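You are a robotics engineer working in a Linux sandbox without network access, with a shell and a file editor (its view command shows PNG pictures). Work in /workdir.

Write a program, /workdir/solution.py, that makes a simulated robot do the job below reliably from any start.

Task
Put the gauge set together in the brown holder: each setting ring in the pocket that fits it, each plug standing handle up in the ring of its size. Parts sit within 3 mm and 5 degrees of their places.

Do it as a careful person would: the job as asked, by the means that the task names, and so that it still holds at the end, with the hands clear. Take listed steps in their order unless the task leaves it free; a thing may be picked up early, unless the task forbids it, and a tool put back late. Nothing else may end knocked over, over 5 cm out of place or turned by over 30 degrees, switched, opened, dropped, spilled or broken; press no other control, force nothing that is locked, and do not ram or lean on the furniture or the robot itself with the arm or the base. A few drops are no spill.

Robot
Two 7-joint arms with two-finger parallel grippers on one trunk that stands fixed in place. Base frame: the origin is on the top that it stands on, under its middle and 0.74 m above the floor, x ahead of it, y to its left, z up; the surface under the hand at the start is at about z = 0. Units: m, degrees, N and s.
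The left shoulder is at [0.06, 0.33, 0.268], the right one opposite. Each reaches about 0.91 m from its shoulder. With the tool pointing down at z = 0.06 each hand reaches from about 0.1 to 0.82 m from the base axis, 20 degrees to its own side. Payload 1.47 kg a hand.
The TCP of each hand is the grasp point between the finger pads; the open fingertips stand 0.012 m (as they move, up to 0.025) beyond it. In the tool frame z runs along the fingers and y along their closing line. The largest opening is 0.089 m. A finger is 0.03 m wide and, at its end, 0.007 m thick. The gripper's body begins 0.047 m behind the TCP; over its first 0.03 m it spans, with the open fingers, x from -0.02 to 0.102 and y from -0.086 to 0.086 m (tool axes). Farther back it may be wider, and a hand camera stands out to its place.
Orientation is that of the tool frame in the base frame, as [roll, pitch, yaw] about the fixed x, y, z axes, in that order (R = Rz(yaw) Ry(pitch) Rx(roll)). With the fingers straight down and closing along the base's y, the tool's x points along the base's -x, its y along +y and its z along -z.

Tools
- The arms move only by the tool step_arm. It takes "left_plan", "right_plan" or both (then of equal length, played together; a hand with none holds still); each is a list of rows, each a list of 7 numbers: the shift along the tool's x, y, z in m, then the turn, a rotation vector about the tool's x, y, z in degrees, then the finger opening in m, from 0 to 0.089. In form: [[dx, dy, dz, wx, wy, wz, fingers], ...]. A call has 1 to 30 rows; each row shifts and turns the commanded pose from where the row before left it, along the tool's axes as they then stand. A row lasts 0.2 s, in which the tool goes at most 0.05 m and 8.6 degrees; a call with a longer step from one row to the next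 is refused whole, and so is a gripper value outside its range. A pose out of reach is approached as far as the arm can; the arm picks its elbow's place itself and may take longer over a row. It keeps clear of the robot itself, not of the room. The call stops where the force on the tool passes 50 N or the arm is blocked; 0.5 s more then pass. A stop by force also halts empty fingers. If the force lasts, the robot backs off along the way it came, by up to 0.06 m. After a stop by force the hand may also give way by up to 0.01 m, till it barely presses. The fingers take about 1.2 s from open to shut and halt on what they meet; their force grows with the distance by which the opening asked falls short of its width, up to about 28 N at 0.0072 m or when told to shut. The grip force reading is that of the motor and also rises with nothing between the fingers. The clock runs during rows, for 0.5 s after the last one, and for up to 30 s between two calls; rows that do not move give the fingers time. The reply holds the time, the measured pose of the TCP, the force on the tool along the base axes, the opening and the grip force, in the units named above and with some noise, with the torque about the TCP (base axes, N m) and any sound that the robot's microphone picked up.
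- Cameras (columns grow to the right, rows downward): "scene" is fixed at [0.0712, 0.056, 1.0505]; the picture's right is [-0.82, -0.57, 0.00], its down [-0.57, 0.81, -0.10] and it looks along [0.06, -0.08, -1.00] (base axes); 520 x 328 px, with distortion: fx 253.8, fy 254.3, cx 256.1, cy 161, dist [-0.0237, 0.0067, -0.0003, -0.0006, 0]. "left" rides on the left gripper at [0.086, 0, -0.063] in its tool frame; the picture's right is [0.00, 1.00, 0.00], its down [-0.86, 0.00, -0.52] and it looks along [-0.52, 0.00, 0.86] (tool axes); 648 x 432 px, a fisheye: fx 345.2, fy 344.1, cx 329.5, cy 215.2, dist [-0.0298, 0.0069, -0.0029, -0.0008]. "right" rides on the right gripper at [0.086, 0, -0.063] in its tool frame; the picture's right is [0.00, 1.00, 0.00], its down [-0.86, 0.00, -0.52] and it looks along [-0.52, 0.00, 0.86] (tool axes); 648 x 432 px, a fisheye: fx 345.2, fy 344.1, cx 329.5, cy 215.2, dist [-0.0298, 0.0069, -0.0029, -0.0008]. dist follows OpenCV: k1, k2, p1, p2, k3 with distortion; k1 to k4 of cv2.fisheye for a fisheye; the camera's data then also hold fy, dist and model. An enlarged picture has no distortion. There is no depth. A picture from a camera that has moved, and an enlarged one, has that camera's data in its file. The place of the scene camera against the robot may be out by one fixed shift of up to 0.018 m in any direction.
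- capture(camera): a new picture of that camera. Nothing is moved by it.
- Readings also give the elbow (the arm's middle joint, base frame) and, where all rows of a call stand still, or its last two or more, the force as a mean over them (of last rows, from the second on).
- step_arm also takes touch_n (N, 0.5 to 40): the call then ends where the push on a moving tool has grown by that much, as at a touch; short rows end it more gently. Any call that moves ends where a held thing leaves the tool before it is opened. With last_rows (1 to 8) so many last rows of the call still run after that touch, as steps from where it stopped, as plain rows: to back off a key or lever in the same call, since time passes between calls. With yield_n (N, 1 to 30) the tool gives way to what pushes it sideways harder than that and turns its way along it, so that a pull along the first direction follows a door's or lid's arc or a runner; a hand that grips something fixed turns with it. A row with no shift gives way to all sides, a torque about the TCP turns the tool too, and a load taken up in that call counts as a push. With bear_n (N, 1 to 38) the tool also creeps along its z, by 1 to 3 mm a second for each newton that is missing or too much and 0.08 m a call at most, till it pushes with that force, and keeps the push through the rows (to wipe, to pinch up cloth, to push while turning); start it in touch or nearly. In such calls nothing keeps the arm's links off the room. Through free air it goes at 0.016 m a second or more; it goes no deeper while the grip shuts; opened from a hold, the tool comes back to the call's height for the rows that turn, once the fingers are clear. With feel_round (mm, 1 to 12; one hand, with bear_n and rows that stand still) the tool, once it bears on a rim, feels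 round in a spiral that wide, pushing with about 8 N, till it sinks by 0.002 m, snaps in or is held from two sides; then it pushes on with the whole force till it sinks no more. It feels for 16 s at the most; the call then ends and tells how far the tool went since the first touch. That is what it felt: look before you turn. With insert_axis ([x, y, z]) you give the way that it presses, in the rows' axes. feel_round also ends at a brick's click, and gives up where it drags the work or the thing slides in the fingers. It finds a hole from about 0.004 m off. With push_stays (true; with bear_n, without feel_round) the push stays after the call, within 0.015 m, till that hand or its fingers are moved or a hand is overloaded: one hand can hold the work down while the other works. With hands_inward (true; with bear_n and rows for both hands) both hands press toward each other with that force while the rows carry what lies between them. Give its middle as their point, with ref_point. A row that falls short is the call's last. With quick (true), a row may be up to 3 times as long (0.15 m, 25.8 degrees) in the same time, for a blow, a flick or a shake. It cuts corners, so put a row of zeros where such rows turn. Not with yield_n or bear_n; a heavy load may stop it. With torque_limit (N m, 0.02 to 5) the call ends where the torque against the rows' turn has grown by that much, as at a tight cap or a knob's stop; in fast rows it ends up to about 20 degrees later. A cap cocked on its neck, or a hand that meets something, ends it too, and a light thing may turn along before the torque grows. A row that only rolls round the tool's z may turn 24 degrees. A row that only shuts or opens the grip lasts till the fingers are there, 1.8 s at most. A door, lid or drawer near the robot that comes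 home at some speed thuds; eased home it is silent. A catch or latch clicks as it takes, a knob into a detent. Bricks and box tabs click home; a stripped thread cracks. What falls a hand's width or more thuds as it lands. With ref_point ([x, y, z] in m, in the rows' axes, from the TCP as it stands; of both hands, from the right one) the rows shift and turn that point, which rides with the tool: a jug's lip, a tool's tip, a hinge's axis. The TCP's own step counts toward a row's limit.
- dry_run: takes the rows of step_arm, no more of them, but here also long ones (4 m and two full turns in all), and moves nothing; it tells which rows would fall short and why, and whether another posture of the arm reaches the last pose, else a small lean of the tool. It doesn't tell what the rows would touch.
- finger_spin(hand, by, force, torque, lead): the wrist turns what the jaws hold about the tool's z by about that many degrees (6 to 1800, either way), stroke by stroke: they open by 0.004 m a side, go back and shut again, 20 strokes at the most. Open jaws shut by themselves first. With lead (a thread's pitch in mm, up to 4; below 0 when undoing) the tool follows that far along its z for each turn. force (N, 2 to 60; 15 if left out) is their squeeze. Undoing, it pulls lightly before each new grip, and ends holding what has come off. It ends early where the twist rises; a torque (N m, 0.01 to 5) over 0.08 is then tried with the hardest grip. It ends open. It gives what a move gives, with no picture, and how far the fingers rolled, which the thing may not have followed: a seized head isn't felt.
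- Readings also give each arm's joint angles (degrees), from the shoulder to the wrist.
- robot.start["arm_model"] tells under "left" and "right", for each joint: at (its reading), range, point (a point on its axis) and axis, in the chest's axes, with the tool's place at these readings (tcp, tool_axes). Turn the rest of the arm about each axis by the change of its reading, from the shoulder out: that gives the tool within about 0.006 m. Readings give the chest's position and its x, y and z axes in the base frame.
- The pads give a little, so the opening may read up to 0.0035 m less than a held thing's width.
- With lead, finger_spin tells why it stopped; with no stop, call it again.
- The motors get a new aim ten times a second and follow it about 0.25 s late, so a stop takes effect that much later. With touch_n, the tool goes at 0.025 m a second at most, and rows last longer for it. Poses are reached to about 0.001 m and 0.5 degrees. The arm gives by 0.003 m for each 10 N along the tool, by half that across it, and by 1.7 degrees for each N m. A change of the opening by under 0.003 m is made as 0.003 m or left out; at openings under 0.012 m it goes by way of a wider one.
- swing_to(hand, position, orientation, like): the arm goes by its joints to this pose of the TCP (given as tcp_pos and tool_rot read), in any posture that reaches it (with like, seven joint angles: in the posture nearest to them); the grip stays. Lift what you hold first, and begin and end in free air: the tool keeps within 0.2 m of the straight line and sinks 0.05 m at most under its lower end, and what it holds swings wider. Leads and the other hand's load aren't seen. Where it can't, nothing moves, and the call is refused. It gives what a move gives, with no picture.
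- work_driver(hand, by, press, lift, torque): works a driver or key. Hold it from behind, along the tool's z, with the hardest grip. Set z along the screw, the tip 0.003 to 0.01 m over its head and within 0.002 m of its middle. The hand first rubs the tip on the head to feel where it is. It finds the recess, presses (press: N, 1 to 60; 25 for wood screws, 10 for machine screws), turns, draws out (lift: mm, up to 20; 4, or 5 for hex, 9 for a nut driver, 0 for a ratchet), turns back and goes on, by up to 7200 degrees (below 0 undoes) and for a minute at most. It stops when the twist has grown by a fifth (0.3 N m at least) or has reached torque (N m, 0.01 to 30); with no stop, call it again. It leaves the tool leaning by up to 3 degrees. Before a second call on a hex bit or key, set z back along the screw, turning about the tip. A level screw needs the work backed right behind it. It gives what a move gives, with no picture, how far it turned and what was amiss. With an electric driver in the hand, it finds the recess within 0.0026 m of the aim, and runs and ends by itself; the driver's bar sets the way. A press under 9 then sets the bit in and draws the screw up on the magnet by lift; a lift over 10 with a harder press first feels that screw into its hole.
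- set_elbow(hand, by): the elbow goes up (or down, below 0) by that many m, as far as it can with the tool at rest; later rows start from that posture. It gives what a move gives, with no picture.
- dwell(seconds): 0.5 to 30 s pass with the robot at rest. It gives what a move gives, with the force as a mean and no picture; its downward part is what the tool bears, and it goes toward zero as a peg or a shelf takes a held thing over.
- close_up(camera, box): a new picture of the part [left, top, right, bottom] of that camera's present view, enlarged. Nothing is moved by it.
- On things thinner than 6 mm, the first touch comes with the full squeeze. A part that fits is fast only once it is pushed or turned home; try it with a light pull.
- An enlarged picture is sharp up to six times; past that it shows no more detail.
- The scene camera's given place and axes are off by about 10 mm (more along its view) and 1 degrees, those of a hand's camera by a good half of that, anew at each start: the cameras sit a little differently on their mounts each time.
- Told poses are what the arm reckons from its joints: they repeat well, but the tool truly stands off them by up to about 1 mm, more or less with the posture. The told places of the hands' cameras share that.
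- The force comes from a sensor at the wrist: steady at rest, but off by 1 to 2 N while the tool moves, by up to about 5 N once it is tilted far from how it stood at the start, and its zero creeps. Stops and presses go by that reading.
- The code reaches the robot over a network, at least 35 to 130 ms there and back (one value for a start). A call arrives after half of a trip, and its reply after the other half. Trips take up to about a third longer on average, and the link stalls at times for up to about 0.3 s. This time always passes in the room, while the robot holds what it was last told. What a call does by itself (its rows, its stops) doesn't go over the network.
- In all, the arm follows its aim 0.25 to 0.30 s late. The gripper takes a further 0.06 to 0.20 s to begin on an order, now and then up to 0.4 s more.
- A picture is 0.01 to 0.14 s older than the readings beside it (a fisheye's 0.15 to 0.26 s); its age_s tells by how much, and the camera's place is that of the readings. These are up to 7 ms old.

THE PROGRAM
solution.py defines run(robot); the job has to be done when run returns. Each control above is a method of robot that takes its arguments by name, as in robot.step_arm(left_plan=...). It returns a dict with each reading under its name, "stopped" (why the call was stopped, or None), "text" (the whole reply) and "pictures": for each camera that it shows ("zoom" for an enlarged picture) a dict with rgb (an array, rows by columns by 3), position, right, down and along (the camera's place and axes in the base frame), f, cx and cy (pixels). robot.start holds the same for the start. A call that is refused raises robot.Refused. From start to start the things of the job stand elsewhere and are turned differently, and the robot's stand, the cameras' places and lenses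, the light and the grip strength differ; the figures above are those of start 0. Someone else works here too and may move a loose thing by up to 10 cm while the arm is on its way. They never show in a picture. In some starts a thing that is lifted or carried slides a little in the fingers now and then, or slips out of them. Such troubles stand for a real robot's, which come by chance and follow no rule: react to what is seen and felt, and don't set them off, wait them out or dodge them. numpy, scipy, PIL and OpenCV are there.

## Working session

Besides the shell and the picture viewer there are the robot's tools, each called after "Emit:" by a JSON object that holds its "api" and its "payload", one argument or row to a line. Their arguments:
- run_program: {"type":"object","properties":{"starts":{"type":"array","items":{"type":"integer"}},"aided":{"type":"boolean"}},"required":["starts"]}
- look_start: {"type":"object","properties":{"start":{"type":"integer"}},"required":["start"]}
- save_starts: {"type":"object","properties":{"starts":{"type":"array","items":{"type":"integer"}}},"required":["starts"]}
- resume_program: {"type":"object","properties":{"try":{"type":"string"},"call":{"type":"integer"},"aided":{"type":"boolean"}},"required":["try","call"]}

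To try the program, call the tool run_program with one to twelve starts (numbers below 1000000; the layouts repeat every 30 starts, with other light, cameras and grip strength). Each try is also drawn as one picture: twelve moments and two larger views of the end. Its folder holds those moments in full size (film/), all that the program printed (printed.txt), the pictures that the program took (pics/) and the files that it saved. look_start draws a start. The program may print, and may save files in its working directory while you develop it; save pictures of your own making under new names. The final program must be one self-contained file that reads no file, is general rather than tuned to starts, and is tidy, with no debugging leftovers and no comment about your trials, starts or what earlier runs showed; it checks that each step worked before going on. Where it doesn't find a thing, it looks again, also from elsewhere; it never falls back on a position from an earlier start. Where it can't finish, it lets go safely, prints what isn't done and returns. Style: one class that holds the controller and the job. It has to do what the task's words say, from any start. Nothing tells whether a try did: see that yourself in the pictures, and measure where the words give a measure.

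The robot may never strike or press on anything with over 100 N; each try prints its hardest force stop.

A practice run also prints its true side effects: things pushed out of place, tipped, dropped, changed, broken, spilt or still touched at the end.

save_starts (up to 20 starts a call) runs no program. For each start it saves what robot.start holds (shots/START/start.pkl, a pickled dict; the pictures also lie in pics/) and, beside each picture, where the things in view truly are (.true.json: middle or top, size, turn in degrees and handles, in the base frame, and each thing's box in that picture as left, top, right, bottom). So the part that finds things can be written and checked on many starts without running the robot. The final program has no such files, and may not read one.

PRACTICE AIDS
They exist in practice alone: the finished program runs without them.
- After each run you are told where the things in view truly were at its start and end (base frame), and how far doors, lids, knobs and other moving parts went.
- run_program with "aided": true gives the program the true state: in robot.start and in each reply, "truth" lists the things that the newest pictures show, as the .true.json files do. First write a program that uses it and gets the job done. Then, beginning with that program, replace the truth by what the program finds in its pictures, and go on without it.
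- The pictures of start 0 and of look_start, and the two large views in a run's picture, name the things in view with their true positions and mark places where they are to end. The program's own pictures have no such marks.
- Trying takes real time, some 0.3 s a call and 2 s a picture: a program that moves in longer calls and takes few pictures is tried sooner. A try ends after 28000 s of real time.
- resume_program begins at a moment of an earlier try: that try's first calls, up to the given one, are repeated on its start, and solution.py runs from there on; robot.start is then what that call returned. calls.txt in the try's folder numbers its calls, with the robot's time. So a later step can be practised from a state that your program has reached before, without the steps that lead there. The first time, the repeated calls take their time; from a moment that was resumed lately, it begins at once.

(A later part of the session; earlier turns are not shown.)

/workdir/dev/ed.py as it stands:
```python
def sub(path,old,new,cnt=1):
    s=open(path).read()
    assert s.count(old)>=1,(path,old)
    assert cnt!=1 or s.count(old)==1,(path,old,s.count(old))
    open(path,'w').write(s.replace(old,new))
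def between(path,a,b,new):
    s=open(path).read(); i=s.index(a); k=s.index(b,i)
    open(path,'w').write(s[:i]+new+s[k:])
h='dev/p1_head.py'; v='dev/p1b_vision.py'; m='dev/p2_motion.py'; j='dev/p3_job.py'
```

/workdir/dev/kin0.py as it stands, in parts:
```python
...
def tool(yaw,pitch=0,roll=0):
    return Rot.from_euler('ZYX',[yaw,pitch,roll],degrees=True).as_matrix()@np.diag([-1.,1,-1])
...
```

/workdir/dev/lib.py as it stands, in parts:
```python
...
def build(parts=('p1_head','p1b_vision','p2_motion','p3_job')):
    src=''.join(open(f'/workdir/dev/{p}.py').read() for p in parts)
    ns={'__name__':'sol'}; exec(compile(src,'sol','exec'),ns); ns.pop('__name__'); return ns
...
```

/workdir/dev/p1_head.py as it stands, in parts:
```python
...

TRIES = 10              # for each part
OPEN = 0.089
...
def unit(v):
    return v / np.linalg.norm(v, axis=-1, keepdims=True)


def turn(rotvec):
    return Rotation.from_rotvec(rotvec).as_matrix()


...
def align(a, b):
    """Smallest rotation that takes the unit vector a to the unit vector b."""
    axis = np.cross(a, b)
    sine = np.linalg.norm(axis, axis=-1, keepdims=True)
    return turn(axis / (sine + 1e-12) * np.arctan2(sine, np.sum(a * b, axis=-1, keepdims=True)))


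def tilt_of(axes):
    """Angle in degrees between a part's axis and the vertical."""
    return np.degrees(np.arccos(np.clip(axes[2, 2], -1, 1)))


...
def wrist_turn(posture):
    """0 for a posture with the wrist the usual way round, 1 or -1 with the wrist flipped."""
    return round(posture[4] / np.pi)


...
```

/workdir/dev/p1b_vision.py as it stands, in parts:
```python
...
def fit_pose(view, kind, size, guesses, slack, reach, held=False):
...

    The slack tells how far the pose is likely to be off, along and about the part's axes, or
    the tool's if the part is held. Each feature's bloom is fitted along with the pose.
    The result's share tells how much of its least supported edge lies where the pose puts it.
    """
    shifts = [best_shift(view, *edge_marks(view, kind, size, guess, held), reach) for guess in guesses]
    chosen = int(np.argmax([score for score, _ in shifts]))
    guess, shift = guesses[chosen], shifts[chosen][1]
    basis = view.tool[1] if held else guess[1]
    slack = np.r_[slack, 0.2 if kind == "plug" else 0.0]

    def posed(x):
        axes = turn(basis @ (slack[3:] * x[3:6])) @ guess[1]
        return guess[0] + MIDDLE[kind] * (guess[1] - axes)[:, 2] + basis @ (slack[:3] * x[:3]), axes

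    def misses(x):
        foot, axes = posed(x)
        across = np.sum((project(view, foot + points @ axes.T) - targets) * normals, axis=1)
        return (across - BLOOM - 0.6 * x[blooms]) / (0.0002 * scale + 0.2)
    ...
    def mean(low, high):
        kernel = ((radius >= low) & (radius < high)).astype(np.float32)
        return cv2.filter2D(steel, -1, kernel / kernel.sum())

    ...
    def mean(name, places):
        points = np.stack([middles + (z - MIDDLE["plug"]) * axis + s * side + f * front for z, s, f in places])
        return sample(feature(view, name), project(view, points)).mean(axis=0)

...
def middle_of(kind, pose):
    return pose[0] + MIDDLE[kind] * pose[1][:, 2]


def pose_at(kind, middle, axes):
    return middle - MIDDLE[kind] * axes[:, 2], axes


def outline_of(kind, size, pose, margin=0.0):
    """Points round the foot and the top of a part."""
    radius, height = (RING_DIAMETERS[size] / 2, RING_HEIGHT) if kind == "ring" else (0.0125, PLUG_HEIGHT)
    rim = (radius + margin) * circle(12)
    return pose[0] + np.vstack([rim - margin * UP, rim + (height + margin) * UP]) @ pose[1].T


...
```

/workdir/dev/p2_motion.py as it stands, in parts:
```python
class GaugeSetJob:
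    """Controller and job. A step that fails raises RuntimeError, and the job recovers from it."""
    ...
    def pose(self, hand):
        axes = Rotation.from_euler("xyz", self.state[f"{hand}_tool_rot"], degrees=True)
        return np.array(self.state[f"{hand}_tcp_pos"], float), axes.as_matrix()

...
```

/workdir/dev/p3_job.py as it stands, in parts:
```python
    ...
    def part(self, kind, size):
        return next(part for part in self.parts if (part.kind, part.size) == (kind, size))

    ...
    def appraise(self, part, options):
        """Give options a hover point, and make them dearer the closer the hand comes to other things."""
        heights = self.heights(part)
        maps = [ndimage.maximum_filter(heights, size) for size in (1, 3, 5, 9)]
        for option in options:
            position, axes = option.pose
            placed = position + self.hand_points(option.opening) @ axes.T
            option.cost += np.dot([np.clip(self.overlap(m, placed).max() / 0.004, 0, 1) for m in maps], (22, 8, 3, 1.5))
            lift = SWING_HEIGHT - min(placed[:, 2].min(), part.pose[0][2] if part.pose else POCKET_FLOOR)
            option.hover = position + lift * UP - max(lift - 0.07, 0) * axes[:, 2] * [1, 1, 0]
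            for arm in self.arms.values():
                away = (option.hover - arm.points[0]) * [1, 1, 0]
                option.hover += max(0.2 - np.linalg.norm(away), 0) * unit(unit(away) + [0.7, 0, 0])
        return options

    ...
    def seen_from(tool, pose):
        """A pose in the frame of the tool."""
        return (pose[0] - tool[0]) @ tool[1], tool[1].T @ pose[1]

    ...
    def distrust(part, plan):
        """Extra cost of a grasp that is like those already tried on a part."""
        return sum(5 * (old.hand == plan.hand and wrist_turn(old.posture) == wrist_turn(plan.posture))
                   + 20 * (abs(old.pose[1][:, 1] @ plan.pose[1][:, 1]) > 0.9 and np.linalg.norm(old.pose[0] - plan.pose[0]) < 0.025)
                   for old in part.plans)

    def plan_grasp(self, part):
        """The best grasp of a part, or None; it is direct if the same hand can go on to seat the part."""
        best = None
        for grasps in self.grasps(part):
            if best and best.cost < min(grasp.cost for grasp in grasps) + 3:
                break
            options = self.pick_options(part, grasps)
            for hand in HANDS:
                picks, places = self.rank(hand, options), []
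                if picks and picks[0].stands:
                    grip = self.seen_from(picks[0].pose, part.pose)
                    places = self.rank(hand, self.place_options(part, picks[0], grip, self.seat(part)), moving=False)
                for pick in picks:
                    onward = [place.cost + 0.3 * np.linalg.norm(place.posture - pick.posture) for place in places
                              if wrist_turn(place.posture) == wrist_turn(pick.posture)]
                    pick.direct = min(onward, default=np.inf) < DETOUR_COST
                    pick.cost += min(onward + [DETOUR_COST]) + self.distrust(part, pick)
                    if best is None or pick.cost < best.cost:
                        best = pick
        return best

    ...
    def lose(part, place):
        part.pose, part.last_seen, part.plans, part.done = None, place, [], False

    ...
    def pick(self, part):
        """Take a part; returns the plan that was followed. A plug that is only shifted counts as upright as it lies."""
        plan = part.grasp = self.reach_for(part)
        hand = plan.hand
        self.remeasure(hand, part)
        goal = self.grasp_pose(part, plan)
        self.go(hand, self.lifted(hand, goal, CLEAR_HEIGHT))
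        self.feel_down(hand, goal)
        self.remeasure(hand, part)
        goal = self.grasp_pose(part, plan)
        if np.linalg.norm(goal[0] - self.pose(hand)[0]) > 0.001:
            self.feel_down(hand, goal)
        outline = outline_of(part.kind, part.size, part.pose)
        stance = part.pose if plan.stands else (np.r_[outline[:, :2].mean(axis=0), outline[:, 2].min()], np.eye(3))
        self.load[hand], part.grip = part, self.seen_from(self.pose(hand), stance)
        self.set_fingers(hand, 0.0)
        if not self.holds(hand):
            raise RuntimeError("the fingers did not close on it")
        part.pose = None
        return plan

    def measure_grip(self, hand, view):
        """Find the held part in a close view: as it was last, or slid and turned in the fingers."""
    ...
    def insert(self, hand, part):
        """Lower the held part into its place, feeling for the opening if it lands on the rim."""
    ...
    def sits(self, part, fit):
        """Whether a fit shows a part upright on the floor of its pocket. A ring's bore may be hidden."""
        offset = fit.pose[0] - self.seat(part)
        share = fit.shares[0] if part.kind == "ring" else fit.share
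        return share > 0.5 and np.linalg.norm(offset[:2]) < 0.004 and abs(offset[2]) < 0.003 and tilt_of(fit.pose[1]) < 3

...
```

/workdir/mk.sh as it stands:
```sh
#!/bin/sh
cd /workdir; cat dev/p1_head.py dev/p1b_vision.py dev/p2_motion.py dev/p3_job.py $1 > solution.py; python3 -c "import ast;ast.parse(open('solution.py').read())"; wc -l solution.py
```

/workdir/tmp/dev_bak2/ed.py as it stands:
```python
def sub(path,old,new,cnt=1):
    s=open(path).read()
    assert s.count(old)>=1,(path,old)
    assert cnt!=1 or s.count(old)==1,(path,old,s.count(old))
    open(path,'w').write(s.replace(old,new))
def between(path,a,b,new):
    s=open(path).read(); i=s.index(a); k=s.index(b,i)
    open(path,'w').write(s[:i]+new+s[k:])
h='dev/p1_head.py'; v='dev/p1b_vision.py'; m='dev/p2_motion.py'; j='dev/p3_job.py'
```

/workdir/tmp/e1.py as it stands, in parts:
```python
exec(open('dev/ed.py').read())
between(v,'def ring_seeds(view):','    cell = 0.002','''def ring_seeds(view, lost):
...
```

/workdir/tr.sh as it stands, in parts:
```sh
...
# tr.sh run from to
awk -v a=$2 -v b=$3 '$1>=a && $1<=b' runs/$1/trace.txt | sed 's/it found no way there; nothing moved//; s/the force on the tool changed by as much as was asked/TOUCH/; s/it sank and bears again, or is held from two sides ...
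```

```bash
cd /workdir; grep -n "assemble\|!!\|TEST" runs/018_start7/trace.txt | cut -c1-130 | awk '{$1="";print}' | uniq | head -70
```

```text
 239.1 assemble the 8 mm ring
 264.3 TEST DROP 1 [248.3, -47.1, 128.1]
 264.3 !! test drop
 266.2 assemble the 8 mm ring
 313.8 assemble the 12 mm ring
 334.8 TEST DROP 0 [424.2, -84.9, 126.5]
 334.8 !! test drop
 336.8 assemble the 12 mm ring
 368.1 !! the right hand did not arrive: stopped in row 6 (right hand): the held thing left the tool; the commanded pos
 370.2 assemble the 12 mm ring
 401.5 !! the right hand did not arrive: stopped in row 5 (right hand): the held thing left the tool; the commanded pos
 405.0 assemble the 12 mm ring
 465.2 !! the right hand did not arrive: out of reach
 465.2 assemble the 12 mm ring
 471.0 assemble the 16 mm ring
 499.6 TEST DROP 1 [382.2, -205.3, 126.3]
 499.6 !! test drop
 501.7 assemble the 16 mm ring
 551.2 assemble the 20 mm ring
 576.6 TEST DROP 0 [386.3, -178.4, 124.4]
 576.6 !! test drop
 578.7 assemble the 20 mm ring
 636.1 assemble the 25 mm ring
 664.7 TEST DROP 1 [292.7, -33.0, 125.3]
 664.7 !! test drop
 666.7 assemble the 25 mm ring
 721.4 assemble the 8 mm plug
 743.2 TEST DROP 1 [352.7, -251.7, 159.9]
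 743.2 !! test drop
 744.8 assemble the 8 mm plug
 808.2 assemble the 12 mm plug
 826.5 TEST DROP 0 [324.9, -567.3, 159.5]
 826.5 !! test drop
 828.1 assemble the 12 mm plug
 918.5 assemble the 16 mm plug
 940.6 TEST DROP 2 [281.3, -151.9, 160.3]
 940.6 !! test drop
 942.2 assemble the 16 mm plug
 969.5 !! a finger met something on the way down
 971.3 assemble the 16 mm plug
 1009.8 assemble the 16 mm plug
 1072.7 assemble the 20 mm plug
 1095.4 TEST DROP 2 [261.0, -218.2, 160.0]
 1095.4 !! test drop
 1097.0 assemble the 20 mm plug
 1175.0 assemble the 20 mm plug
 1242.7 assemble the 25 mm plug
 1261.3 TEST DROP 0 [565.0, -219.1, 161.2]
 1261.3 !! test drop
 1262.9 assemble the 25 mm plug
 1301.1 !! its ring does not seem to sit right
 1304.7 !! the right hand did not arrive: stopped in row 10 (right hand): the held thing left the tool; the commanded
 1304.7 !! the right hand did not arrive: stopped in row 10 (right hand): the held thing left the tool; the commanded po
 1306.6 assemble the 25 mm ring
 1315.3 assemble the 25 mm plug
 1431.8 !! it does not go in
 1444.4 assemble the 25 mm plug
```

```bash
cd /workdir; awk '$2>=340 && $2<=472' runs/018_start7/trace.txt | sed 's/it found no way there; nothing moved//; s/the force on the tool changed by as much as was asked/TOUCH/; s/it sank and bears again, or is held from two sides/SANK/; s/ size \[[^]]*\]//' | grep -v "measure ring1 q0.[0-4]" | cut -c1-200 | tail -48
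```

```text
289  370.2  assemble the 12 mm ring
289  370.2    search [ 0.42597222 -0.08048252  0.09371179]
294  374.5      measure ring1 q0.92 sh[1. 1.] at [413.7, -81.6, 5.7] tilt 2.2 err [-0.3, 0.7, 5.7] true tilt 0
294  374.5      measure ring1 q0.78 sh[1. 1.] at [415.7, -227.1, 40.6] tilt 4.4 err [3.7, 31.6, 40.6] true tilt 0
294  374.5      inspect ring 1.55 [413.8, -80.9, 23.7] [0. 0. 1.]
299  380.5        measure ring1 q0.58 sh[1.   0.92] at [399.2, -138.6, 52.7] tilt 2.3 err [12.3, 39.8, 52.7] true tilt 0
299  380.5        measure ring1 q0.85 sh[1. 1.] at [413.3, -81.6, 0.0] tilt 0.0 err [-0.7, 0.4, 0.0] true tilt 0
299  380.5        measure ring1 q0.62 sh[0.62 0.88] at [414.7, -222.7, 30.4] tilt 2.0 err [2.5, 35.5, 30.4] true tilt 0
300  380.5        measure ring1 q0.78 sh[1.   0.71] at [413.5, -82.3, 0.0] tilt 0.0 err [-0.5, -0.3, 0.0] true tilt 0
300  380.5    plan_grasp -> right cost 0.3 direct True stands True w 0.038 open 0.064 aside 0.0 z [-0. -0. -1.] q [ 24.  -3.  11. 130.   1.  53. -41.]
306  390.7    measure ring1 q0.75 sh[1.   0.96] at [414.1, -82.0, 0.1] tilt 0.0 err [0.1, 0.0, 0.1] true tilt 0
308  396.6    step_arm right {'touch_n': 4} [414.1, -81.6, 31.3] F [-0.1, -0.1, -0.2] w 0.0637  [] 
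309  396.6    measure ring1 q0.75 sh[1. 1.] at [413.4, -82.2, 0.0] tilt 0.0 err [-0.6, -0.2, 0.0] true tilt 0
310  398.3    step_arm right {'touch_n': 4} [413.5, -82.6, 31.7] F [0.5, 0.0, -0.2] w 0.0637  [] 
311  399.9    pick -> right cost 0.3 direct True q [ 34.  14.   1. 137.  -1.  29. -39.] w 0.0371 grip [0.4, -0.2, 31.7]
313  401.5    step_arm right {} [412.8, -82.5, 109.5] F [0.2, 0.0, -0.3] w 0.0093  5 (right hand): the held thing left the tool [] 
313  401.5    !! the right hand did not arrive: stopped in row 5 (right hand): the held thing left the tool; the commanded pose is now the measured one
313  401.5  recover 
316  405.0  recover 
316  405.0  assemble the 12 mm ring
316  405.0    search [ 0.4128179  -0.08199462  0.07783787]
321  409.5      measure ring1 q0.91 sh[1. 1.] at [412.7, -84.7, 5.5] tilt 14.1 err [-2.1, -0.9, 5.2] true tilt 0
321  409.5      measure ring1 q0.74 sh[0.98 0.92] at [413.8, -228.2, 39.7] tilt 5.3 err [1.8, 30.6, 39.7] true tilt 0
321  409.5      inspect ring 1.56 [415.2, -81.1, 23.0] [0.1 0.2 1. ]
326  415.4        measure ring1 q0.59 sh[1. 1.] at [399.3, -139.2, 51.9] tilt 2.8 err [12.4, 39.2, 51.9] true tilt 0
326  415.4        measure ring1 q0.88 sh[1. 1.] at [414.5, -81.9, 0.0] tilt 0.0 err [-1.5, 0.1, 0.0] true tilt 0
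326  415.4        measure ring1 q0.63 sh[0.62 1.  ] at [414.8, -221.3, 31.5] tilt 1.5 err [2.7, 36.9, 31.5] true tilt 0
327  415.4        measure ring1 q0.77 sh[1.   0.71] at [414.7, -82.5, 0.0] tilt 0.0 err [-1.3, -0.5, 0.0] true tilt 0
327  415.4    plan_grasp -> right cost 0.3 direct True stands True w 0.038 open 0.064 aside 0.0 z [-0. -0. -1.] q [ 23.  -3.  11. 130.   1.  53. -41.]
333  425.0    measure ring1 q0.71 sh[1.   0.96] at [415.3, -82.4, 0.1] tilt 0.0 err [-0.7, -0.4, 0.1] true tilt 0
335  430.8    step_arm right {'touch_n': 4} [415.8, -82.7, 31.2] F [-0.2, 0.1, -0.1] w 0.064  [] 
336  430.8    measure ring1 q0.72 sh[0.73 1.  ] at [415.5, -82.7, 0.1] tilt 0.0 err [-0.5, -0.7, 0.1] true tilt 0
337  433.5    pick -> right cost 0.3 direct True q [ 25.  14.  10. 137.  -5.  29. -37.] w 0.0371 grip [-0.1, -0.3, 31.1]
341  437.7    carry -> True q [ 32. -21.  16. 155.   8.  45. -48.]
342  437.7    measure_grip -> [SLID 0.70 0.81] ring1 q0.81 sh[1.   0.83] at [274.2, -91.4, 93.7] tilt 1.9 err [-0.8, -1.1, -0.3] true tilt 0 grip [-0.9, -0.6, 32.2] axis [2.1 0.1]
342  437.7    sight_seat -> [-0.1, -0.9, 0.0]
344  439.6    measure_grip -> [firm 0.87 0.87] ring1 q0.87 sh[1. 1.] at [274.1, -91.6, 29.6] tilt 0.2 err [-0.9, -0.6, -0.4] true tilt 2 grip [-0.7, -0.9, 32.6] axis [2.1 0.1]
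346  443.4    step_arm right {'touch_n': 3} [275.5, -92.2, 50.3] F [0.3, 0.2, -1.3] w 0.0371  9 (right hand): TOUCH [] 
347  461.2    step_arm right {'feel_round': 4} [274.4, -93.1, 44.4] F [2.7, 10.4, 3.6] w 0.0371  [] 
347  461.2    insert -> foot 11.8
350  465.2    !! the right hand did not arrive: out of reach
350  465.2  recover 
350  465.2  recover 
350  465.2  assemble the 12 mm ring
357  471.0    measure ring1 q0.80 sh[0.94 1.  ] at [273.9, -91.5, 12.0] tilt 0.0 err [-1.1, -0.5, 0.0] true tilt 0
357  471.0    sits -> True off [-0.7, -0.8, 0.0]
357  471.0  assemble the 16 mm ring
357  471.0    plan_grasp -> right cost 0.3 direct True stands True w 0.044 open 0.070 aside 0.0 z [-0.  0. -1.] q [ 12. -17.  -1. 145.  -0.  53. -63.]
```

```bash
cd /workdir; cat > tt.sh <<'EOF'
#!/bin/sh
# tt.sh run t_from t_to [cols]
awk -v a=$2 -v b=$3 '$2>=a && $2<=b' runs/$1/trace.txt | sed 's/it found no way there; nothing moved//; s/the force on the tool changed by as much as was asked/TOUCH/; s/it sank and bears again, or is held from two sides/SANK/; s/ size \[[^]]*\]//' | awk '!($3=="measure" && $1==last && ++n>2) {print} $1!=last{n=0} {last=$1}' | grep -v " evidence " | sed 's/  */ /g' | cut -c1-${4:-200}
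EOF
chmod +x tt.sh; ./tt.sh 018_start7 1280 1445 | grep -v "measure plug.*q0.[0-4]" | cut -c1-190
```

```text
914 1284.8 step_arm right {'touch_n': 4} [624.3, -161.5, 28.5] F [0.5, -1.0, 0.4] w 0.0422 [] 
915 1284.8 measure plug4 q0.73 sh[0.86 1. ] at [583.3, -203.3, 15.4] tilt 96.1 err [-2.2, -1.6, -0.4] true tilt 94
916 1286.9 step_arm right {'touch_n': 4} [623.3, -162.3, 28.6] F [0.6, -1.0, 0.1] w 0.0422 [] 
917 1288.6 pick -> right cost 7.1 direct True q [ 14. 42. 5. 90. -9. 56. -23.] w 0.016 grip [-55.0, 0.2, 20.8]
926 1301.1 carry -> True q [ -52. 41. 40. 117. 10. 112. -151.]
927 1301.1 measure_grip -> [firm 0.69 0.72] plug4 q0.69 sh[0.93 0.88] at [273.5, -291.9, 97.2] tilt 0.5 err [-0.5, 0.4, 0.2] true tilt 2 grip [-53.1, -1.0, 21.4] axis [57.3 0.9]
927 1301.1 measure ring4 q0.33 sh[0.25 0.54] at [273.8, -291.8, 12.0] tilt 0.0 err [-0.2, 0.2, 0.0] true tilt 0
927 1301.1 sits -> False off [-0.7, 0.1, 0.0]
927 1301.1 !! its ring does not seem to sit right
927 1301.1 recover 
927 1301.1 set_aside right
929 1304.7 step_arm right {} [408.5, -56.4, 148.8] F [1.0, -1.0, -0.4] w 0.0 10 (right hand): the held thing left the tool ['heard: thud'] 
929 1304.7 !! the right hand did not arrive: stopped in row 10 (right hand): the held thing left the tool; the commanded pose is now the measured one
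929 1304.7 !! the right hand did not arrive: stopped in row 10 (right hand): the held thing left the tool; the commanded pose is now the measured one
929 1304.7 recover 
930 1306.6 recover 
930 1306.6 assemble the 25 mm ring
938 1315.3 measure ring4 q0.73 sh[0.94 0.83] at [273.6, -291.7, 12.0] tilt 0.0 err [-0.4, 0.3, 0.0] true tilt 0
938 1315.3 sits -> True off [-0.9, 0.2, 0.0]
938 1315.3 assemble the 25 mm plug
938 1315.3 search [ 0.39408539 -0.04242719 0.09523248]
943 1321.5 inspect plug 1.30 [352.0, -30.4, 9.0] [-0.3 1. 0. ]
949 1325.1 measure plug4 q0.89 sh[1. 1.] at [361.0, -79.3, 15.4] tilt 96.5 err [-1.0, -0.3, 0.5] true tilt 95
949 1325.1 measure plug0 q0.59 sh[0.71 0.75] at [363.8, -79.9, 7.9] tilt 90.8 err [1.2, -0.8, -3.6] true tilt 95
949 1325.1 measure plug1 q0.59 sh[0.71 0.81] at [363.5, -79.9, 8.2] tilt 91.0 err [0.9, -0.8, -3.4] true tilt 95
949 1325.1 plan_grasp -> right cost 15.5 direct True stands True w 0.016 open 0.029 aside 0.008 z [ 0.07 -0.34 -0.94] q [ 37. 8. 19. 118. -18. 71. -37.]
955 1335.3 measure plug4 q0.94 sh[1. 1.] at [361.5, -79.5, 14.7] tilt 95.5 err [-0.7, -0.4, 0.4] true tilt 95
957 1341.0 step_arm right {'touch_n': 4} [351.6, -30.1, 30.6] F [0.2, -1.5, 0.7] w 0.0288 [] 
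958 1341.0 measure plug4 q0.71 sh[0.83 0.96] at [361.7, -80.6, 14.8] tilt 95.4 err [-0.6, -1.5, 0.5] true tilt 95
959 1342.8 step_arm right {'touch_n': 4} [351.5, -30.1, 30.3] F [1.9, -0.5, 1.5] w 0.0285 [] 
960 1344.3 pick -> right cost 15.5 direct True q [ 35. 20. 18. 127. -28. 51. -29.] w 0.016 grip [-42.9, -0.5, 32.4]
969 1356.6 carry -> True q [ -53. 23. 33. 128. 18. 101. -158.]
970 1356.6 measure_grip -> [SLID 0.41 0.55] plug4 q0.55 sh[0.71 0.71] at [281.7, -300.7, 95.3] tilt 13.9 err [2.4, -3.2, -1.7] true tilt 4 grip [-45.7, -1.1, 21.4] axis [57.3 1.1]
970 1356.6 measure ring4 q0.35 sh[0.29 0.88] at [273.8, -291.9, 12.0] tilt 0.0 err [-0.2, 0.1, -0.0] true tilt 0
970 1356.6 sits -> False off [-0.7, -0.0, -0.0]
970 1356.6 sight_seat -> [0.0, 0.0, 0.0]
972 1358.6 measure_grip -> [firm 0.61 0.39] plug4 q0.61 sh[0.76 0.79] at [272.5, -294.3, 41.2] tilt 2.4 err [1.5, -4.2, -2.8] true tilt 18 grip [-45.9, -4.5, 21.4] axis [57.2 3.6]
974 1362.4 step_arm right {'touch_n': 3} [290.2, -305.4, 77.3] F [0.3, -1.0, 0.1] w 0.016 8 (right hand): TOUCH [] 
975 1379.6 step_arm right {'feel_round': 4} [295.0, -303.3, 73.3] F [-0.5, 0.0, 3.9] w 0.016 [] 
978 1381.4 measure_grip -> [firm 0.65 0.67] plug4 q0.65 sh[0.76 0.83] at [277.7, -289.4, 99.5] tilt 1.3 err [1.3, -3.9, -3.5] true tilt 19 grip [-45.9, -3.8, 21.4] axis [57.2 3.5]
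978 1381.4 measure ring4 q0.31 sh[0.31 0.5 ] at [273.7, -292.1, 12.0] tilt 0.0 err [-1.3, -0.1, 0.0] true tilt 0
978 1381.4 sits -> False off [-0.8, -0.2, 0.0]
978 1381.4 sight_seat -> [0.0, 0.0, 0.0]
980 1383.5 measure_grip -> [firm 0.61 0.63] plug4 q0.61 sh[0.76 0.71] at [275.1, -293.5, 40.5] tilt 0.7 err [1.8, -4.2, -3.5] true tilt 17 grip [-46.0, -3.6, 21.3] axis [57.2 3.5]
982 1387.7 step_arm right {'touch_n': 3} [290.6, -306.0, 73.1] F [0.5, -1.2, 0.3] w 0.016 10 (right hand): TOUCH [] 
983 1404.9 step_arm right {'feel_round': 5} [293.5, -310.1, 72.0] F [3.0, -1.5, 2.3] w 0.016 [] 
986 1406.7 measure_grip -> [firm 0.62 0.65] plug4 q0.62 sh[0.76 0.83] at [275.8, -297.4, 94.2] tilt 0.6 err [1.7, -4.1, -3.8] true tilt 17 grip [-46.2, -3.7, 21.1] axis [57.2 3.7]
986 1406.7 measure ring4 q0.41 sh[0.35 0.83] at [274.0, -292.1, 12.0] tilt 0.0 err [-1.0, -0.1, 0.0] true tilt 0
986 1406.7 sits -> False off [-0.5, -0.2, 0.0]
986 1406.7 sight_seat -> [0.0, 0.0, 0.0]
988 1408.7 measure_grip -> [firm 0.62 0.39] plug4 q0.62 sh[0.79 0.75] at [274.3, -292.0, 42.0] tilt 0.3 err [1.4, -3.9, -3.0] true tilt 18 grip [-45.6, -4.1, 20.9] axis [57.2 3.7]
990 1412.8 step_arm right {'touch_n': 3} [290.9, -304.6, 73.5] F [0.5, -1.3, 0.4] w 0.016 10 (right hand): TOUCH [] 
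991 1430.0 step_arm right {'feel_round': 6} [286.6, -309.1, 74.0] F [5.6, -0.7, 8.5] w 0.016 [] 
993 1431.8 !! it does not go in
993 1431.8 recover 
993 1431.8 set_aside right
995 1435.1 carry -> True q [ -28. 54. 45. 106. 39. 86. -139.]
996 1435.1 measure_grip -> [firm 0.57 0.46] plug4 q0.57 sh[0.69 0.67] at [399.7, -28.9, 93.8] tilt 0.2 err [1.8, -4.0, -3.2] true tilt 18 grip [-45.8, -4.1, 21.2] axis [57.2 3.5]
998 1439.3 step_arm right {'touch_n': 2} [413.8, -44.3, 54.5] F [0.4, -0.9, 1.4] w 0.016 7 (right hand): TOUCH [] 
1002 1444.4 recover 
1002 1444.4 assemble the 25 mm plug
1002 1444.4 plan_grasp -> left cost 2.7 direct True stands True w 0.016 open 0.042 aside 0.0 z [ 0.24 0.09 -0.97] q [ 45. 2. 10. 120. -18. 55. -96.]
```

```bash
cd /workdir; cat tmp/show.py; python3 tmp/show.py 018_start7 927 970 972 980 986 996
```

```text
import sys; sys.path.insert(0,'dev')
from lib import *
ns=build(); globals().update(ns)
run=sys.argv[1]; L=pickle.load(open(f'runs/{run}/log.pkl','rb')); ims=[]
for n in map(int,sys.argv[2:]):
    v=[v for v in L['views'] if v.n==n][0]
    im=draw(ns,v,v.fit) if hasattr(v,'fit') else v.rgb.copy()
    im=cv2.resize(im,None,fx=420/im.shape[0],fy=420/im.shape[0]); cv2.putText(im,str(n),(5,15),0,0.5,(255,255,0)); ims.append(im)
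mont(ims,3 if max(i.shape[1] for i in ims)<430 else 2,'tmp/a.png')
```

View /workdir/tmp/a.png

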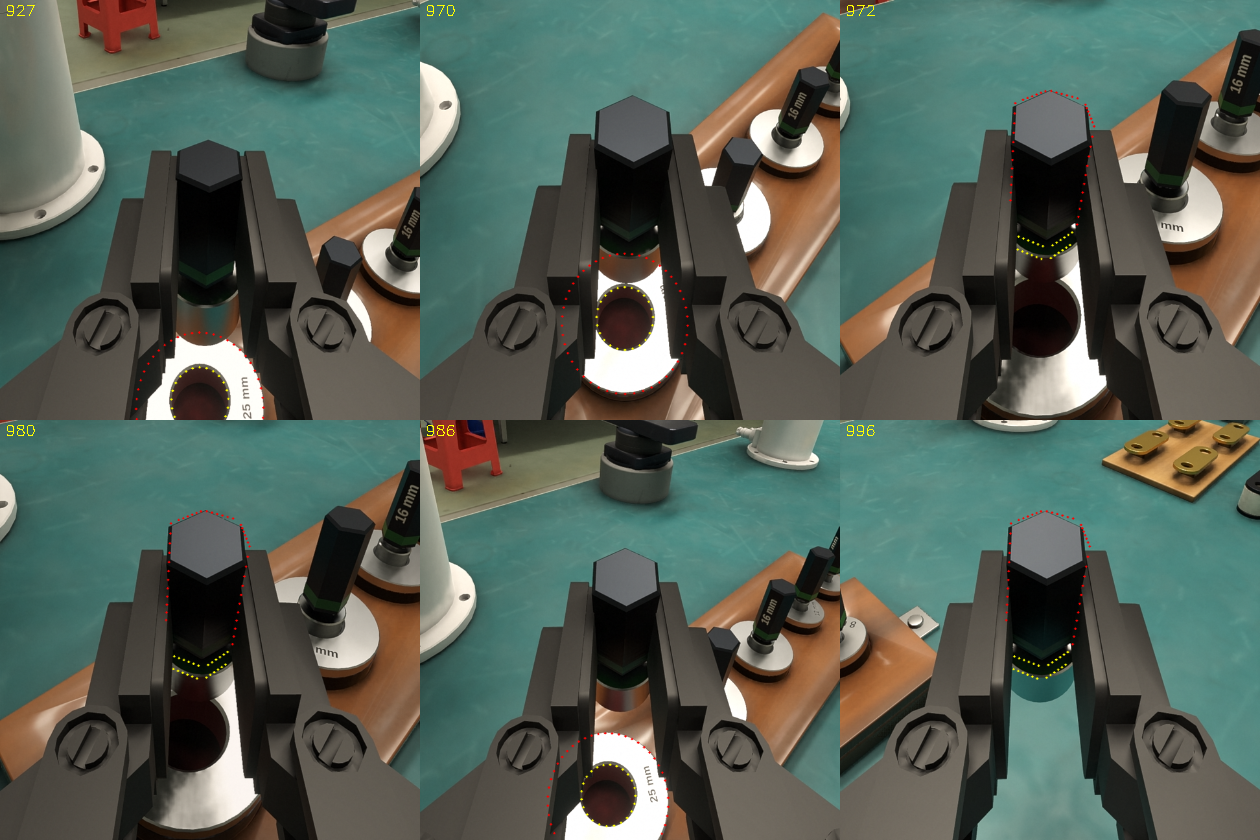

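```bash
cd /workdir; grep -n "assemble the 16 mm plug" runs/018_start12/trace.txt | awk '{print $2,$1}' | head -12 | tr '\n' ';'; echo; T=$(grep "assemble the 16 mm plug" runs/018_start12/trace.txt | head -1 | awk '{print $2}'); E=$(grep "assemble the 20 mm plug" runs/018_start12/trace.txt | head -1 | awk '{print $2}'); ./tt.sh 018_start12 $T $E | grep -v "measure plug.*q0.[0-4]" | grep -v "recover\|sight_seat\|measure ring\|sits ->\|measure plug[0134]" | cut -c1-175
```

```text
1135.6 687:858;1160.2 698:877;1184.1 718:898;1208.1 730:912;1241.1 750:935;1253.2 756:942;1286.9 776:965;1306.8 783:976;1325.1 790:987;1359.5 800:1008;
858 1135.6 assemble the 16 mm plug
858 1135.6 plan_grasp -> right cost 0.5 direct True stands True w 0.015 open 0.041 aside 0.0 z [-0. 0. -1.] q [-15. -30. -1. 149. -1. 61. 20.]
865 1143.2 measure plug2 q0.98 sh[1. 1.] at [360.9, -417.0, 8.7] tilt 0.0 err [-1.1, 1.0, 0.7] true tilt 0
867 1146.9 step_arm right {'touch_n': 4} [361.2, -417.1, 73.4] F [0.1, -0.4, 0.6] w 0.0403 [] 
868 1146.9 measure plug2 q0.98 sh[1. 1.] at [361.1, -417.1, 9.3] tilt 0.0 err [-0.9, 0.9, 1.3] true tilt 0
869 1148.7 pick -> right cost 0.5 direct True q [-14. -13. -2. 160. -1. 33. 21.] w 0.0148 grip [-0.2, -0.2, 64.1]
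873 1154.5 carry -> True q [ 34. -34. 7. 159. 5. 55. -38.]
876 1158.5 TEST DROP 2 [270.1, -144.8, 159.1]
876 1158.5 !! test drop
877 1160.2 assemble the 16 mm plug
877 1160.2 search [ 0.26787514 -0.15327625 0.09557639]
882 1164.7 inspect plug 1.64 [347.9, -137.3, 9.0] [0. 1. 0.]
888 1168.5 measure plug2 q0.89 sh[1. 1.] at [354.9, -187.6, 8.1] tilt 90.8 err [-0.3, 0.3, -0.4] true tilt 90
888 1168.5 plan_grasp -> right cost 12.4 direct True stands True w 0.015 open 0.028 aside 0.008 z [ 0. -0.03 -1. ] q [ 32. -18. 2. 146. -1. 53. -60.]
894 1176.7 measure plug2 q0.94 sh[1. 1.] at [354.1, -187.6, 8.3] tilt 90.7 err [-1.0, 0.3, -0.1] true tilt 90
896 1182.2 step_arm right {'touch_n': 4} [350.6, -139.6, 35.8] F [0.7, -0.2, 0.4] w 0.0274 19 (right hand): TOUCH [] 
896 1182.2 !! a finger met something on the way down
898 1184.1 assemble the 16 mm plug
898 1184.1 plan_grasp -> left cost 32.8 direct False stands False w 0.070 open 0.089 aside 0.0 z [-0. -0. -1.] q [ 56. 22. 3. 101. -1. 57. 65.]
905 1196.0 measure plug2 q0.79 sh[0.75 1. ] at [355.3, -188.3, 8.5] tilt 91.2 err [-0.0, -0.4, -0.2] true tilt 90
907 1202.3 step_arm left {'touch_n': 4} [352.0, -153.5, 21.0] F [0.0, -0.9, -0.4] w 0.0889 [] 
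908 1202.3 measure plug2 q0.82 sh[0.76 1. ] at [355.9, -188.1, 8.1] tilt 90.6 err [0.4, -0.2, -0.3] true tilt 90
909 1204.0 pick -> left cost 32.8 direct False q [ 55. 35. 4. 105. -4. 40. 66.] w 0.0699 grip [0.5, -0.1, 26.2]
909 1204.0 set_aside left
911 1205.7 step_arm left {} [352.1, -153.7, 104.2] F [-0.2, -0.8, -0.4] w 0.0163 5 (left hand): the held thing left the tool [] 
911 1205.7 !! the left hand did not arrive: stopped in row 5 (left hand): the held thing left the tool; the commanded pose is now the measured one
911 1205.7 !! the left hand did not arrive: stopped in row 5 (left hand): the held thing left the tool; the commanded pose is now the measured one
912 1208.1 assemble the 16 mm plug
912 1208.1 search [ 0.35259525 -0.15356645 0.07804197]
918 1215.7 inspect plug 1.42 [326.7, -169.0, 9.0] [-0.3 -1. 0. ]
924 1219.4 measure plug2 q0.75 sh[0.88 1. ] at [337.9, -186.6, 7.7] tilt 90.5 err [0.0, 0.3, -0.6] true tilt 90
924 1219.4 plan_grasp -> right cost 36.6 direct True stands True w 0.015 open 0.041 aside 0.0 z [ 0.06 -0.71 -0.7 ] q [102. 20. -47. 115. -15. 87. 143.]
931 1235.0 measure plug2 q0.84 sh[1. 1.] at [336.2, -185.8, 8.1] tilt 90.9 err [-1.2, 1.1, -0.4] true tilt 90
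933 1239.5 step_arm right {'touch_n': 4} [332.0, -123.5, 64.3] F [-0.2, 0.0, 1.6] w 0.041 14 (right hand): TOUCH [] 
933 1239.5 !! a finger met something on the way down
935 1241.1 assemble the 16 mm plug
935 1241.1 plan_grasp -> left cost 39.8 direct False stands False w 0.070 open 0.083 aside -0.008 z [-0. -0. -1.] q [ 56. 21. 4. 103. -2. 57. 65.]
942 1253.2 !! it is no longer where it was
942 1253.2 assemble the 16 mm plug
942 1253.2 search [ 0.33273275 -0.13592687 0.00730396]
948 1261.8 inspect plug 1.37 [325.5, -168.4, 9.0] [-0.3 -1. 0. ]
954 1265.6 plan_grasp -> right cost 36.6 direct True stands True w 0.015 open 0.041 aside 0.0 z [ 0.05 -0.71 -0.7 ] q [102. 20. -47. 115. -14. 87. 143.]
961 1280.8 measure plug2 q0.85 sh[1. 1.] at [336.3, -185.6, 8.1] tilt 91.0 err [-1.2, 1.3, -0.5] true tilt 90
963 1285.3 step_arm right {'touch_n': 4} [332.2, -123.7, 64.2] F [-0.1, 0.0, 1.9] w 0.0407 14 (right hand): TOUCH [] 
963 1285.3 !! a finger met something on the way down
965 1286.9 assemble the 16 mm plug
965 1286.9 plan_grasp -> left cost 39.8 direct False stands False w 0.070 open 0.083 aside -0.008 z [-0. -0. -1.] q [ 56. 21. 4. 103. -2. 57. 65.]
972 1299.0 measure plug2 q0.58 sh[0.6 0.79] at [331.2, -186.9, 8.2] tilt 90.6 err [-4.1, 0.1, -0.1] true tilt 90
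974 1305.2 step_arm left {'touch_n': 4} [339.0, -151.7, 33.7] F [-0.1, -0.9, 0.5] w 0.0825 18 (left hand): TOUCH [] 
974 1305.2 !! a finger met something on the way down
976 1306.8 assemble the 16 mm plug
976 1306.8 plan_grasp -> right cost 61.6 direct True stands True w 0.015 open 0.041 aside 0.0 z [ 0.01 -0.71 -0.7 ] q [102. 22. -48. 113. -11. 89. 144.]
983 1319.0 measure plug2 q0.84 sh[1. 1.] at [336.2, -185.3, 8.1] tilt 91.0 err [-1.3, 1.6, -0.4] true tilt 90
985 1323.5 step_arm right {'touch_n': 4} [332.8, -123.2, 64.0] F [-0.2, -0.2, 2.4] w 0.0407 14 (right hand): TOUCH [] 
985 1323.5 !! a finger met something on the way down
987 1325.1 assemble the 16 mm plug
987 1325.1 plan_grasp -> right cost 62.0 direct False stands False w 0.070 open 0.083 aside 0.008 z [ 0. -0. -1.] q [ 80. 12. -54. 120. -168. -53. 15.]
993 1335.9 measure plug2 q0.74 sh[0.86 1. ] at [335.1, -185.7, 8.5] tilt 90.9 err [-0.5, 1.3, -0.1] true tilt 90
995 1342.1 step_arm right {'touch_n': 4} [342.0, -150.4, 20.6] F [-0.1, -0.6, 0.6] w 0.0832 [] 
996 1342.1 measure plug2 q0.53 sh[0.57 0.53] at [337.9, -185.6, 8.4] tilt 90.8 err [0.5, 1.3, -0.1] true tilt 90
997 1344.2 step_arm right {'touch_n': 4} [343.4, -150.2, 20.8] F [-0.2, -0.5, 0.5] w 0.0832 [] 
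998 1345.8 pick -> right cost 62.0 direct False q [ 63. 28. -40. 127. -149. -35. -3.] w 0.0699 grip [7.9, 0.0, 25.8]
998 1345.8 set_aside right
1002 1349.9 carry -> True q [ 73. 41. -50. 93. -146. -63. 43.]
1004 1355.0 step_arm right {'touch_n': 2} [402.0, -33.9, 20.6] F [-0.2, -0.7, 1.3] w 0.0699 15 (right hand): TOUCH [] 
1008 1359.5 assemble the 16 mm plug
1008 1359.5 search [ 0.39508997 -0.03001439 -0.00523267]
1013 1365.4 inspect plug 1.31 [403.5, -17.2, 9.0] [0.5 0.9 0. ]
1019 1368.9 measure plug2 q0.82 sh[1. 1.] at [376.1, -59.8, 8.8] tilt 91.7 err [-1.7, 0.6, -0.2] true tilt 90
1019 1368.9 plan_grasp -> left cost 1.6 direct True stands True w 0.015 open 0.041 aside 0.0 z [-0.36 -0.63 -0.69] q [ 5. 12. 15. 121. 48. 67. -127.]
1026 1378.8 measure plug2 q0.87 sh[1. 1.] at [377.6, -59.5, 8.2] tilt 90.9 err [0.1, 0.8, -0.4] true tilt 90
1028 1384.4 step_arm left {'touch_n': 4} [408.7, -5.5, 30.9] F [0.0, -1.0, -0.3] w 0.041 [] 
1029 1384.4 measure plug2 q0.88 sh[1. 1.] at [377.6, -59.2, 8.1] tilt 91.0 err [0.0, 1.1, -0.5] true tilt 90
1030 1386.3 pick -> left cost 1.6 direct True q [ 10. 29. 18. 123. 56. 48. -139.] w 0.0171 grip [25.8, 0.5, 60.9]
1038 1397.1 carry -> True q [ 58. 7. 22. 130. -68. 45. -64.]
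1039 1397.1 measure_grip -> [SLID 0.57 0.69] plug2 q0.69 sh[0.72 1. ] at [282.7, -151.0, 94.5] tilt 3.5 err [5.6, 0.6, 0.4] true tilt 0 grip [21.5, 3.3, 65.7] axis [-37.4 -1.8
1041 1398.9 measure_grip -> [firm 0.59 0.67] plug2 q0.59 sh[0.62 1. ] at [277.0, -148.3, 41.9] tilt 1.8 err [5.8, 2.6, 0.9] true tilt 3 grip [21.3, 6.1, 65.6] axis [-37.2 -3.7
1043 1402.5 step_arm left {'touch_n': 3} [250.4, -147.3, 94.1] F [-0.6, -1.2, 0.3] w 0.0171 8 (left hand): TOUCH [] 
1044 1419.7 step_arm left {'feel_round': 4} [252.8, -145.9, 93.2] F [0.2, 0.8, 6.0] w 0.0171 [] 
1047 1421.4 measure_grip -> [firm 0.64 0.65] plug2 q0.64 sh[0.69 1. ] at [278.4, -151.0, 92.6] tilt 0.7 err [7.1, 1.7, 0.6] true tilt 6 grip [20.5, 5.8, 65.4] axis [-37.2 -4.2
1049 1423.3 measure_grip -> [firm 0.64 0.64] plug2 q0.64 sh[0.71 1. ] at [274.7, -152.8, 42.0] tilt 0.7 err [7.0, 1.5, -0.0] true tilt 6 grip [20.4, 5.7, 65.2] axis [-37.2 -3.
1051 1426.9 step_arm left {'touch_n': 3} [248.5, -148.2, 93.8] F [-0.2, -1.0, 0.1] w 0.0171 8 (left hand): TOUCH [] 
1052 1444.1 step_arm left {'feel_round': 5} [242.8, -149.6, 93.1] F [0.3, -2.8, 5.2] w 0.0171 [] 
1055 1445.7 measure_grip -> [firm 0.61 0.68] plug2 q0.61 sh[0.64 1. ] at [269.0, -151.7, 91.8] tilt 0.4 err [5.2, 1.3, -0.2] true tilt 3 grip [20.8, 5.0, 64.9] axis [-37.3 -3.
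1057 1447.7 measure_grip -> [firm 0.60 0.64] plug2 q0.60 sh[0.62 1. ] at [274.6, -150.9, 41.4] tilt 1.0 err [4.7, 1.5, 0.4] true tilt 3 grip [20.5, 5.6, 64.5] axis [-37.2 -3.9
1059 1451.1 step_arm left {'touch_n': 3} [249.0, -147.6, 93.3] F [-0.2, -1.5, 0.3] w 0.0171 7 (left hand): TOUCH [] 
1060 1468.3 step_arm left {'feel_round': 6} [252.9, -150.1, 91.7] F [-0.2, 0.9, 5.2] w 0.016 [] 
1062 1470.0 !! it does not go in
1062 1470.0 set_aside left
1064 1473.7 carry -> True q [ 49. 27. 10. 96. -27. 92. -24.]
1065 1473.7 measure_grip -> [firm 0.78 0.74] plug2 q0.78 sh[0.95 1. ] at [391.3, 34.1, 94.4] tilt 3.3 err [0.4, 5.4, 0.4] true tilt 6 grip [20.2, 0.5, 64.1] axis [-37.4 -0.5]
1067 1478.7 step_arm left {'touch_n': 2} [384.9, 7.5, 62.9] F [-0.4, -1.1, 0.1] w 0.0148 12 (left hand): TOUCH [] 
1071 1483.5 assemble the 20 mm plug
1071 1483.5 plan_grasp -> right cost 0.5 direct True stands True w 0.015 open 0.041 aside 0.0 z [-0. -0. -1.] q [ 8. -33. -3. 151. -2. 62. 7.]
```

```bash
cd /workdir; cat > tmp/e2.py <<'EOF'
exec(open('dev/ed.py').read())
sub(v,'''    basis = view.tool[1] if held else guess[1]
''','''    basis = view.tool[1] if held else guess[1]
    hinges = align(-basis[:, 2], guess[1][:, 2]) @ basis if held else basis
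''')
sub(v,'axes = turn(basis @ (slack[3:] * x[3:6])) @ guess[1]','axes = turn(hinges @ (slack[3:] * x[3:6])) @ guess[1]')
sub(v,'''def outline_of(''','''def squared(kind, pose):
    """A pose in the frame of the tool after the fingers have shut on the part, which centres and straightens it."""
    axis = pose[1][:, 2]
    return pose_at(kind, middle_of(kind, pose) * [1, 0, 1], align(axis, unit(axis * [1, 0, 1])) @ pose[1])


def outline_of(''')
sub(j,'''        outline = outline_of(part.kind, part.size, part.pose)
        stance = part.pose if plan.stands else (np.r_[outline[:, :2].mean(axis=0), outline[:, 2].min()], np.eye(3))
        self.load[hand], part.grip = part, self.seen_from(self.pose(hand), stance)
''','''        outline = outline_of(part.kind, part.size, part.pose)
        stance = part.pose if plan.stands else (np.r_[outline[:, :2].mean(axis=0), outline[:, 2].min()], np.eye(3))
        self.load[hand], part.grip = part, squared(part.kind, self.seen_from(self.pose(hand), stance))
''')
between(j,'        return sum(5 * (old.hand','\n    def plan_grasp','''        return sum(5 * (old.hand == plan.hand and wrist_turn(old.posture) == wrist_turn(plan.posture))
                   + 20 * (abs(old.pose[1][:, 1] @ plan.pose[1][:, 1]) > 0.9)
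                   for old in part.plans if np.linalg.norm(old.pose[0] - plan.pose[0]) < 0.03)
''')
sub(j,'part.pose, part.last_seen, part.plans, part.done = None, place, [], False','part.pose, part.last_seen, part.done = None, place, False')
sub(j,'(22, 8, 3, 1.5)','(35, 8, 3, 1.5)')
sub(j,'''A ring's bore may be hidden."""''','''One of a ring's two edges may be hidden."""''')
sub(j,'share = fit.shares[0] if part.kind == "ring" else fit.share','share = max(fit.shares) if part.kind == "ring" else fit.share')
sub(h,'TRIES = 10 ','TRIES = 14 ')
EOF
python3 tmp/e2.py; ./mk.sh dev/trace.py
cat > tmp/t38.py <<'EOF'
# held-plug fits: perturbed priors
import os; os.environ['OMP_NUM_THREADS']='1'; os.environ['OPENBLAS_NUM_THREADS']='1'
import sys,re; sys.path.insert(0,'dev')
from lib import *
ns=build(); globals().update(ns)
def held_views(run):
    L=pickle.load(open(f'runs/{run}/log.pkl','rb'))
    ns_=[int(l.split()[0]) for l in open(f'runs/{run}/trace.txt') if 'measure_grip ->' in l and '] plug' in l]
    out=[]
    for v in L['views']:
        if v.n in ns_ and v.dist is None and hasattr(v,'fit') and v.fit.kind=='plug': out.append(v)
    return out
def err(v,pose):
    c=pose[0]+pose[1][:,2]*0.035
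    t=min([t for t in v.truth if 'plug' in t['name']],key=lambda t:np.linalg.norm(c-t['centre']))
    return (c-t['centre'])@v.tool[1]*1000, tilt_of(pose[1])-t['tilt']
if __name__=='__main__':
  for run in sys.argv[1:]:
    for v in held_views(run):
        g=squared('plug',GaugeSetJob.seen_from(v.tool,v.fit.pose)); pitch=np.degrees(np.arctan2(g[1][0,2],-g[1][2,2]))
        if abs(pitch)<20: continue
        job=GaugeSetJob.__new__(GaugeSetJob); part=Record(kind='plug',size=v.fit.size,grip=g); job.load={v.hand:part}
        f=job.measure_grip(v.hand,v); e0,t0=err(v,v.fit.pose); e1,t1=err(v,f.pose)
        print(run,v.n,v.fit.size,f'pitch {pitch:.0f} w {v.width*1000:.1f} old q{v.fit.quality:.2f}',np.round(e0,1),f'{t0:.1f} | new q{f.quality:.2f}',np.round(e1,1),f'{t1:.1f}')
EOF
python3 tmp/t38.py 018_start7 018_start12 017_start7 017_start12
```

```text
1600 solution.pyTraceback (most recent call last):
  File "/workdir/tmp/t38.py", line 23, in <module>
    f=job.measure_grip(v.hand,v); e0,t0=err(v,v.fit.pose); e1,t1=err(v,f.pose)
                                        ~~~^^^^^^^^^^^^^^
  File "/workdir/tmp/t38.py", line 15, in err
    t=min([t for t in v.truth if 'plug' in t['name']],key=lambda t:np.linalg.norm(c-t['centre']))
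ValueError: min() iterable argument is empty
```

```bash
cd /workdir; sed -i "s/and v.fit.kind=='plug': out/and v.fit.kind=='plug' and any('plug' in t['name'] for t in v.truth): out/" tmp/t38.py; python3 tmp/t38.py 018_start7 018_start12 017_start7 017_start12 | cut -c5-
```

```text
start7 870 3 pitch -45 w 17.6 old q0.64 [-1.9  2.7  1.5] -1.6 | new q0.62 [-2.3  1.9  2. ] -0.9
start7 972 4 pitch 89 w 16.0 old q0.61 [-2.9 -2.  -3.9] -15.6 | new q0.48 [-3.1 -1.  -3.7] -16.8
start7 980 4 pitch 89 w 16.0 old q0.61 [-3.5 -2.2 -4. ] -16.3 | new q0.53 [-3.5 -0.8 -4.1] -13.5
start7 988 4 pitch 89 w 16.0 old q0.62 [-3.  -2.1 -3.6] -17.7 | new q0.53 [-2.9 -0.7 -3.6] -14.6
start7 996 4 pitch 89 w 16.0 old q0.57 [-3.2 -1.5 -4.1] -17.8 | new q0.47 [-3.4 -0.1 -3.7] -14.5
start12 588 0 pitch -43 w 16.0 old q0.84 [-3.7  0.6  3.7] 0.8 | new q0.83 [-3.7  0.2  3.8] 0.9
start12 596 0 pitch -43 w 16.0 old q0.62 [-10.1   1.8   8. ] -14.3 | new q0.58 [-10.1   1.    8.1] -12.2
start12 642 0 pitch -45 w 16.0 old q0.78 [-2.8  1.1  1.6] 0.5 | new q0.87 [-2.7  1.1  1.5] 0.1
start12 758 1 pitch -52 w 16.3 old q0.75 [-2.1  1.6  1.6] -7.3 | new q0.73 [-2.2  1.4  1.7] -7.3
start12 766 1 pitch -37 w 16.0 old q0.82 [-5.9  0.8  4.9] 6.3 | new q0.80 [-5.8  1.   4.7] 6.3
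start12 774 1 pitch -35 w 14.4 old q0.79 [-3.5 -0.3  2.7] -5.5 | new q0.75 [-3.6 -0.4  2.9] -5.5
start12 782 1 pitch -37 w 14.4 old q0.84 [-4.6  0.1  4.7] -1.5 | new q0.86 [-4.7  0.2  4.8] -1.4
start12 1041 2 pitch -41 w 17.1 old q0.59 [-4.4  4.   2.4] -1.2 | new q0.61 [-4.4  1.8  2.6] -1.2
start12 1049 2 pitch -41 w 17.1 old q0.64 [-5.   3.2  4. ] -5.3 | new q0.66 [-4.9  1.7  4. ] -1.9
start12 1057 2 pitch -41 w 17.1 old q0.60 [-3.6  2.5  2.3] -2.0 | new q0.63 [-3.7  0.8  2.6] 0.0
start12 1065 2 pitch -41 w 14.8 old q0.78 [-4.4 -0.2  3.2] -2.7 | new q0.81 [-4.3 -0.7  3.2] -2.2
start12 1122 3 pitch 75 w 17.5 old q0.66 [0.5 1.  0.7] -0.9 | new q0.66 [0.5 1.1 0.7] -0.8
start12 1397 4 pitch -46 w 17.1 old q0.75 [-2.3  0.6  1.8] -1.8 | new q0.76 [-2.2  0.1  1.6] -1.5
start7 584 0 pitch -42 w 14.1 old q0.83 [ 3.6  0.4 -6.1] -1.5 | new q0.82 [ 1.7  0.7 -1.9] 9.0
start7 592 0 pitch -42 w 14.1 old q0.87 [ 2.5  0.5 -4.8] 0.1 | new q0.82 [ 0.4  0.8 -1. ] 7.4
start7 600 0 pitch -42 w 14.1 old q0.91 [ 1.9  0.8 -2.7] -2.7 | new q0.86 [-1.4  1.   1.3] -2.4
start7 947 3 pitch -55 w 17.6 old q0.72 [-0.7 -0.7 -1.1] -0.8 | new q0.69 [-1.1 -1.1 -0.6] -0.3
start7 1006 4 pitch -45 w 18.2 old q0.64 [-1.4 -2.2 -0. ] 1.0 | new q0.71 [-1.8 -0.3  0.6] -0.1
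start12 1362 0 pitch -52 w 14.4 old q0.86 [ 0.8  0.4 -3.2] -4.9 | new q0.89 [ 2.3  0.3 -3.2] 5.5
```

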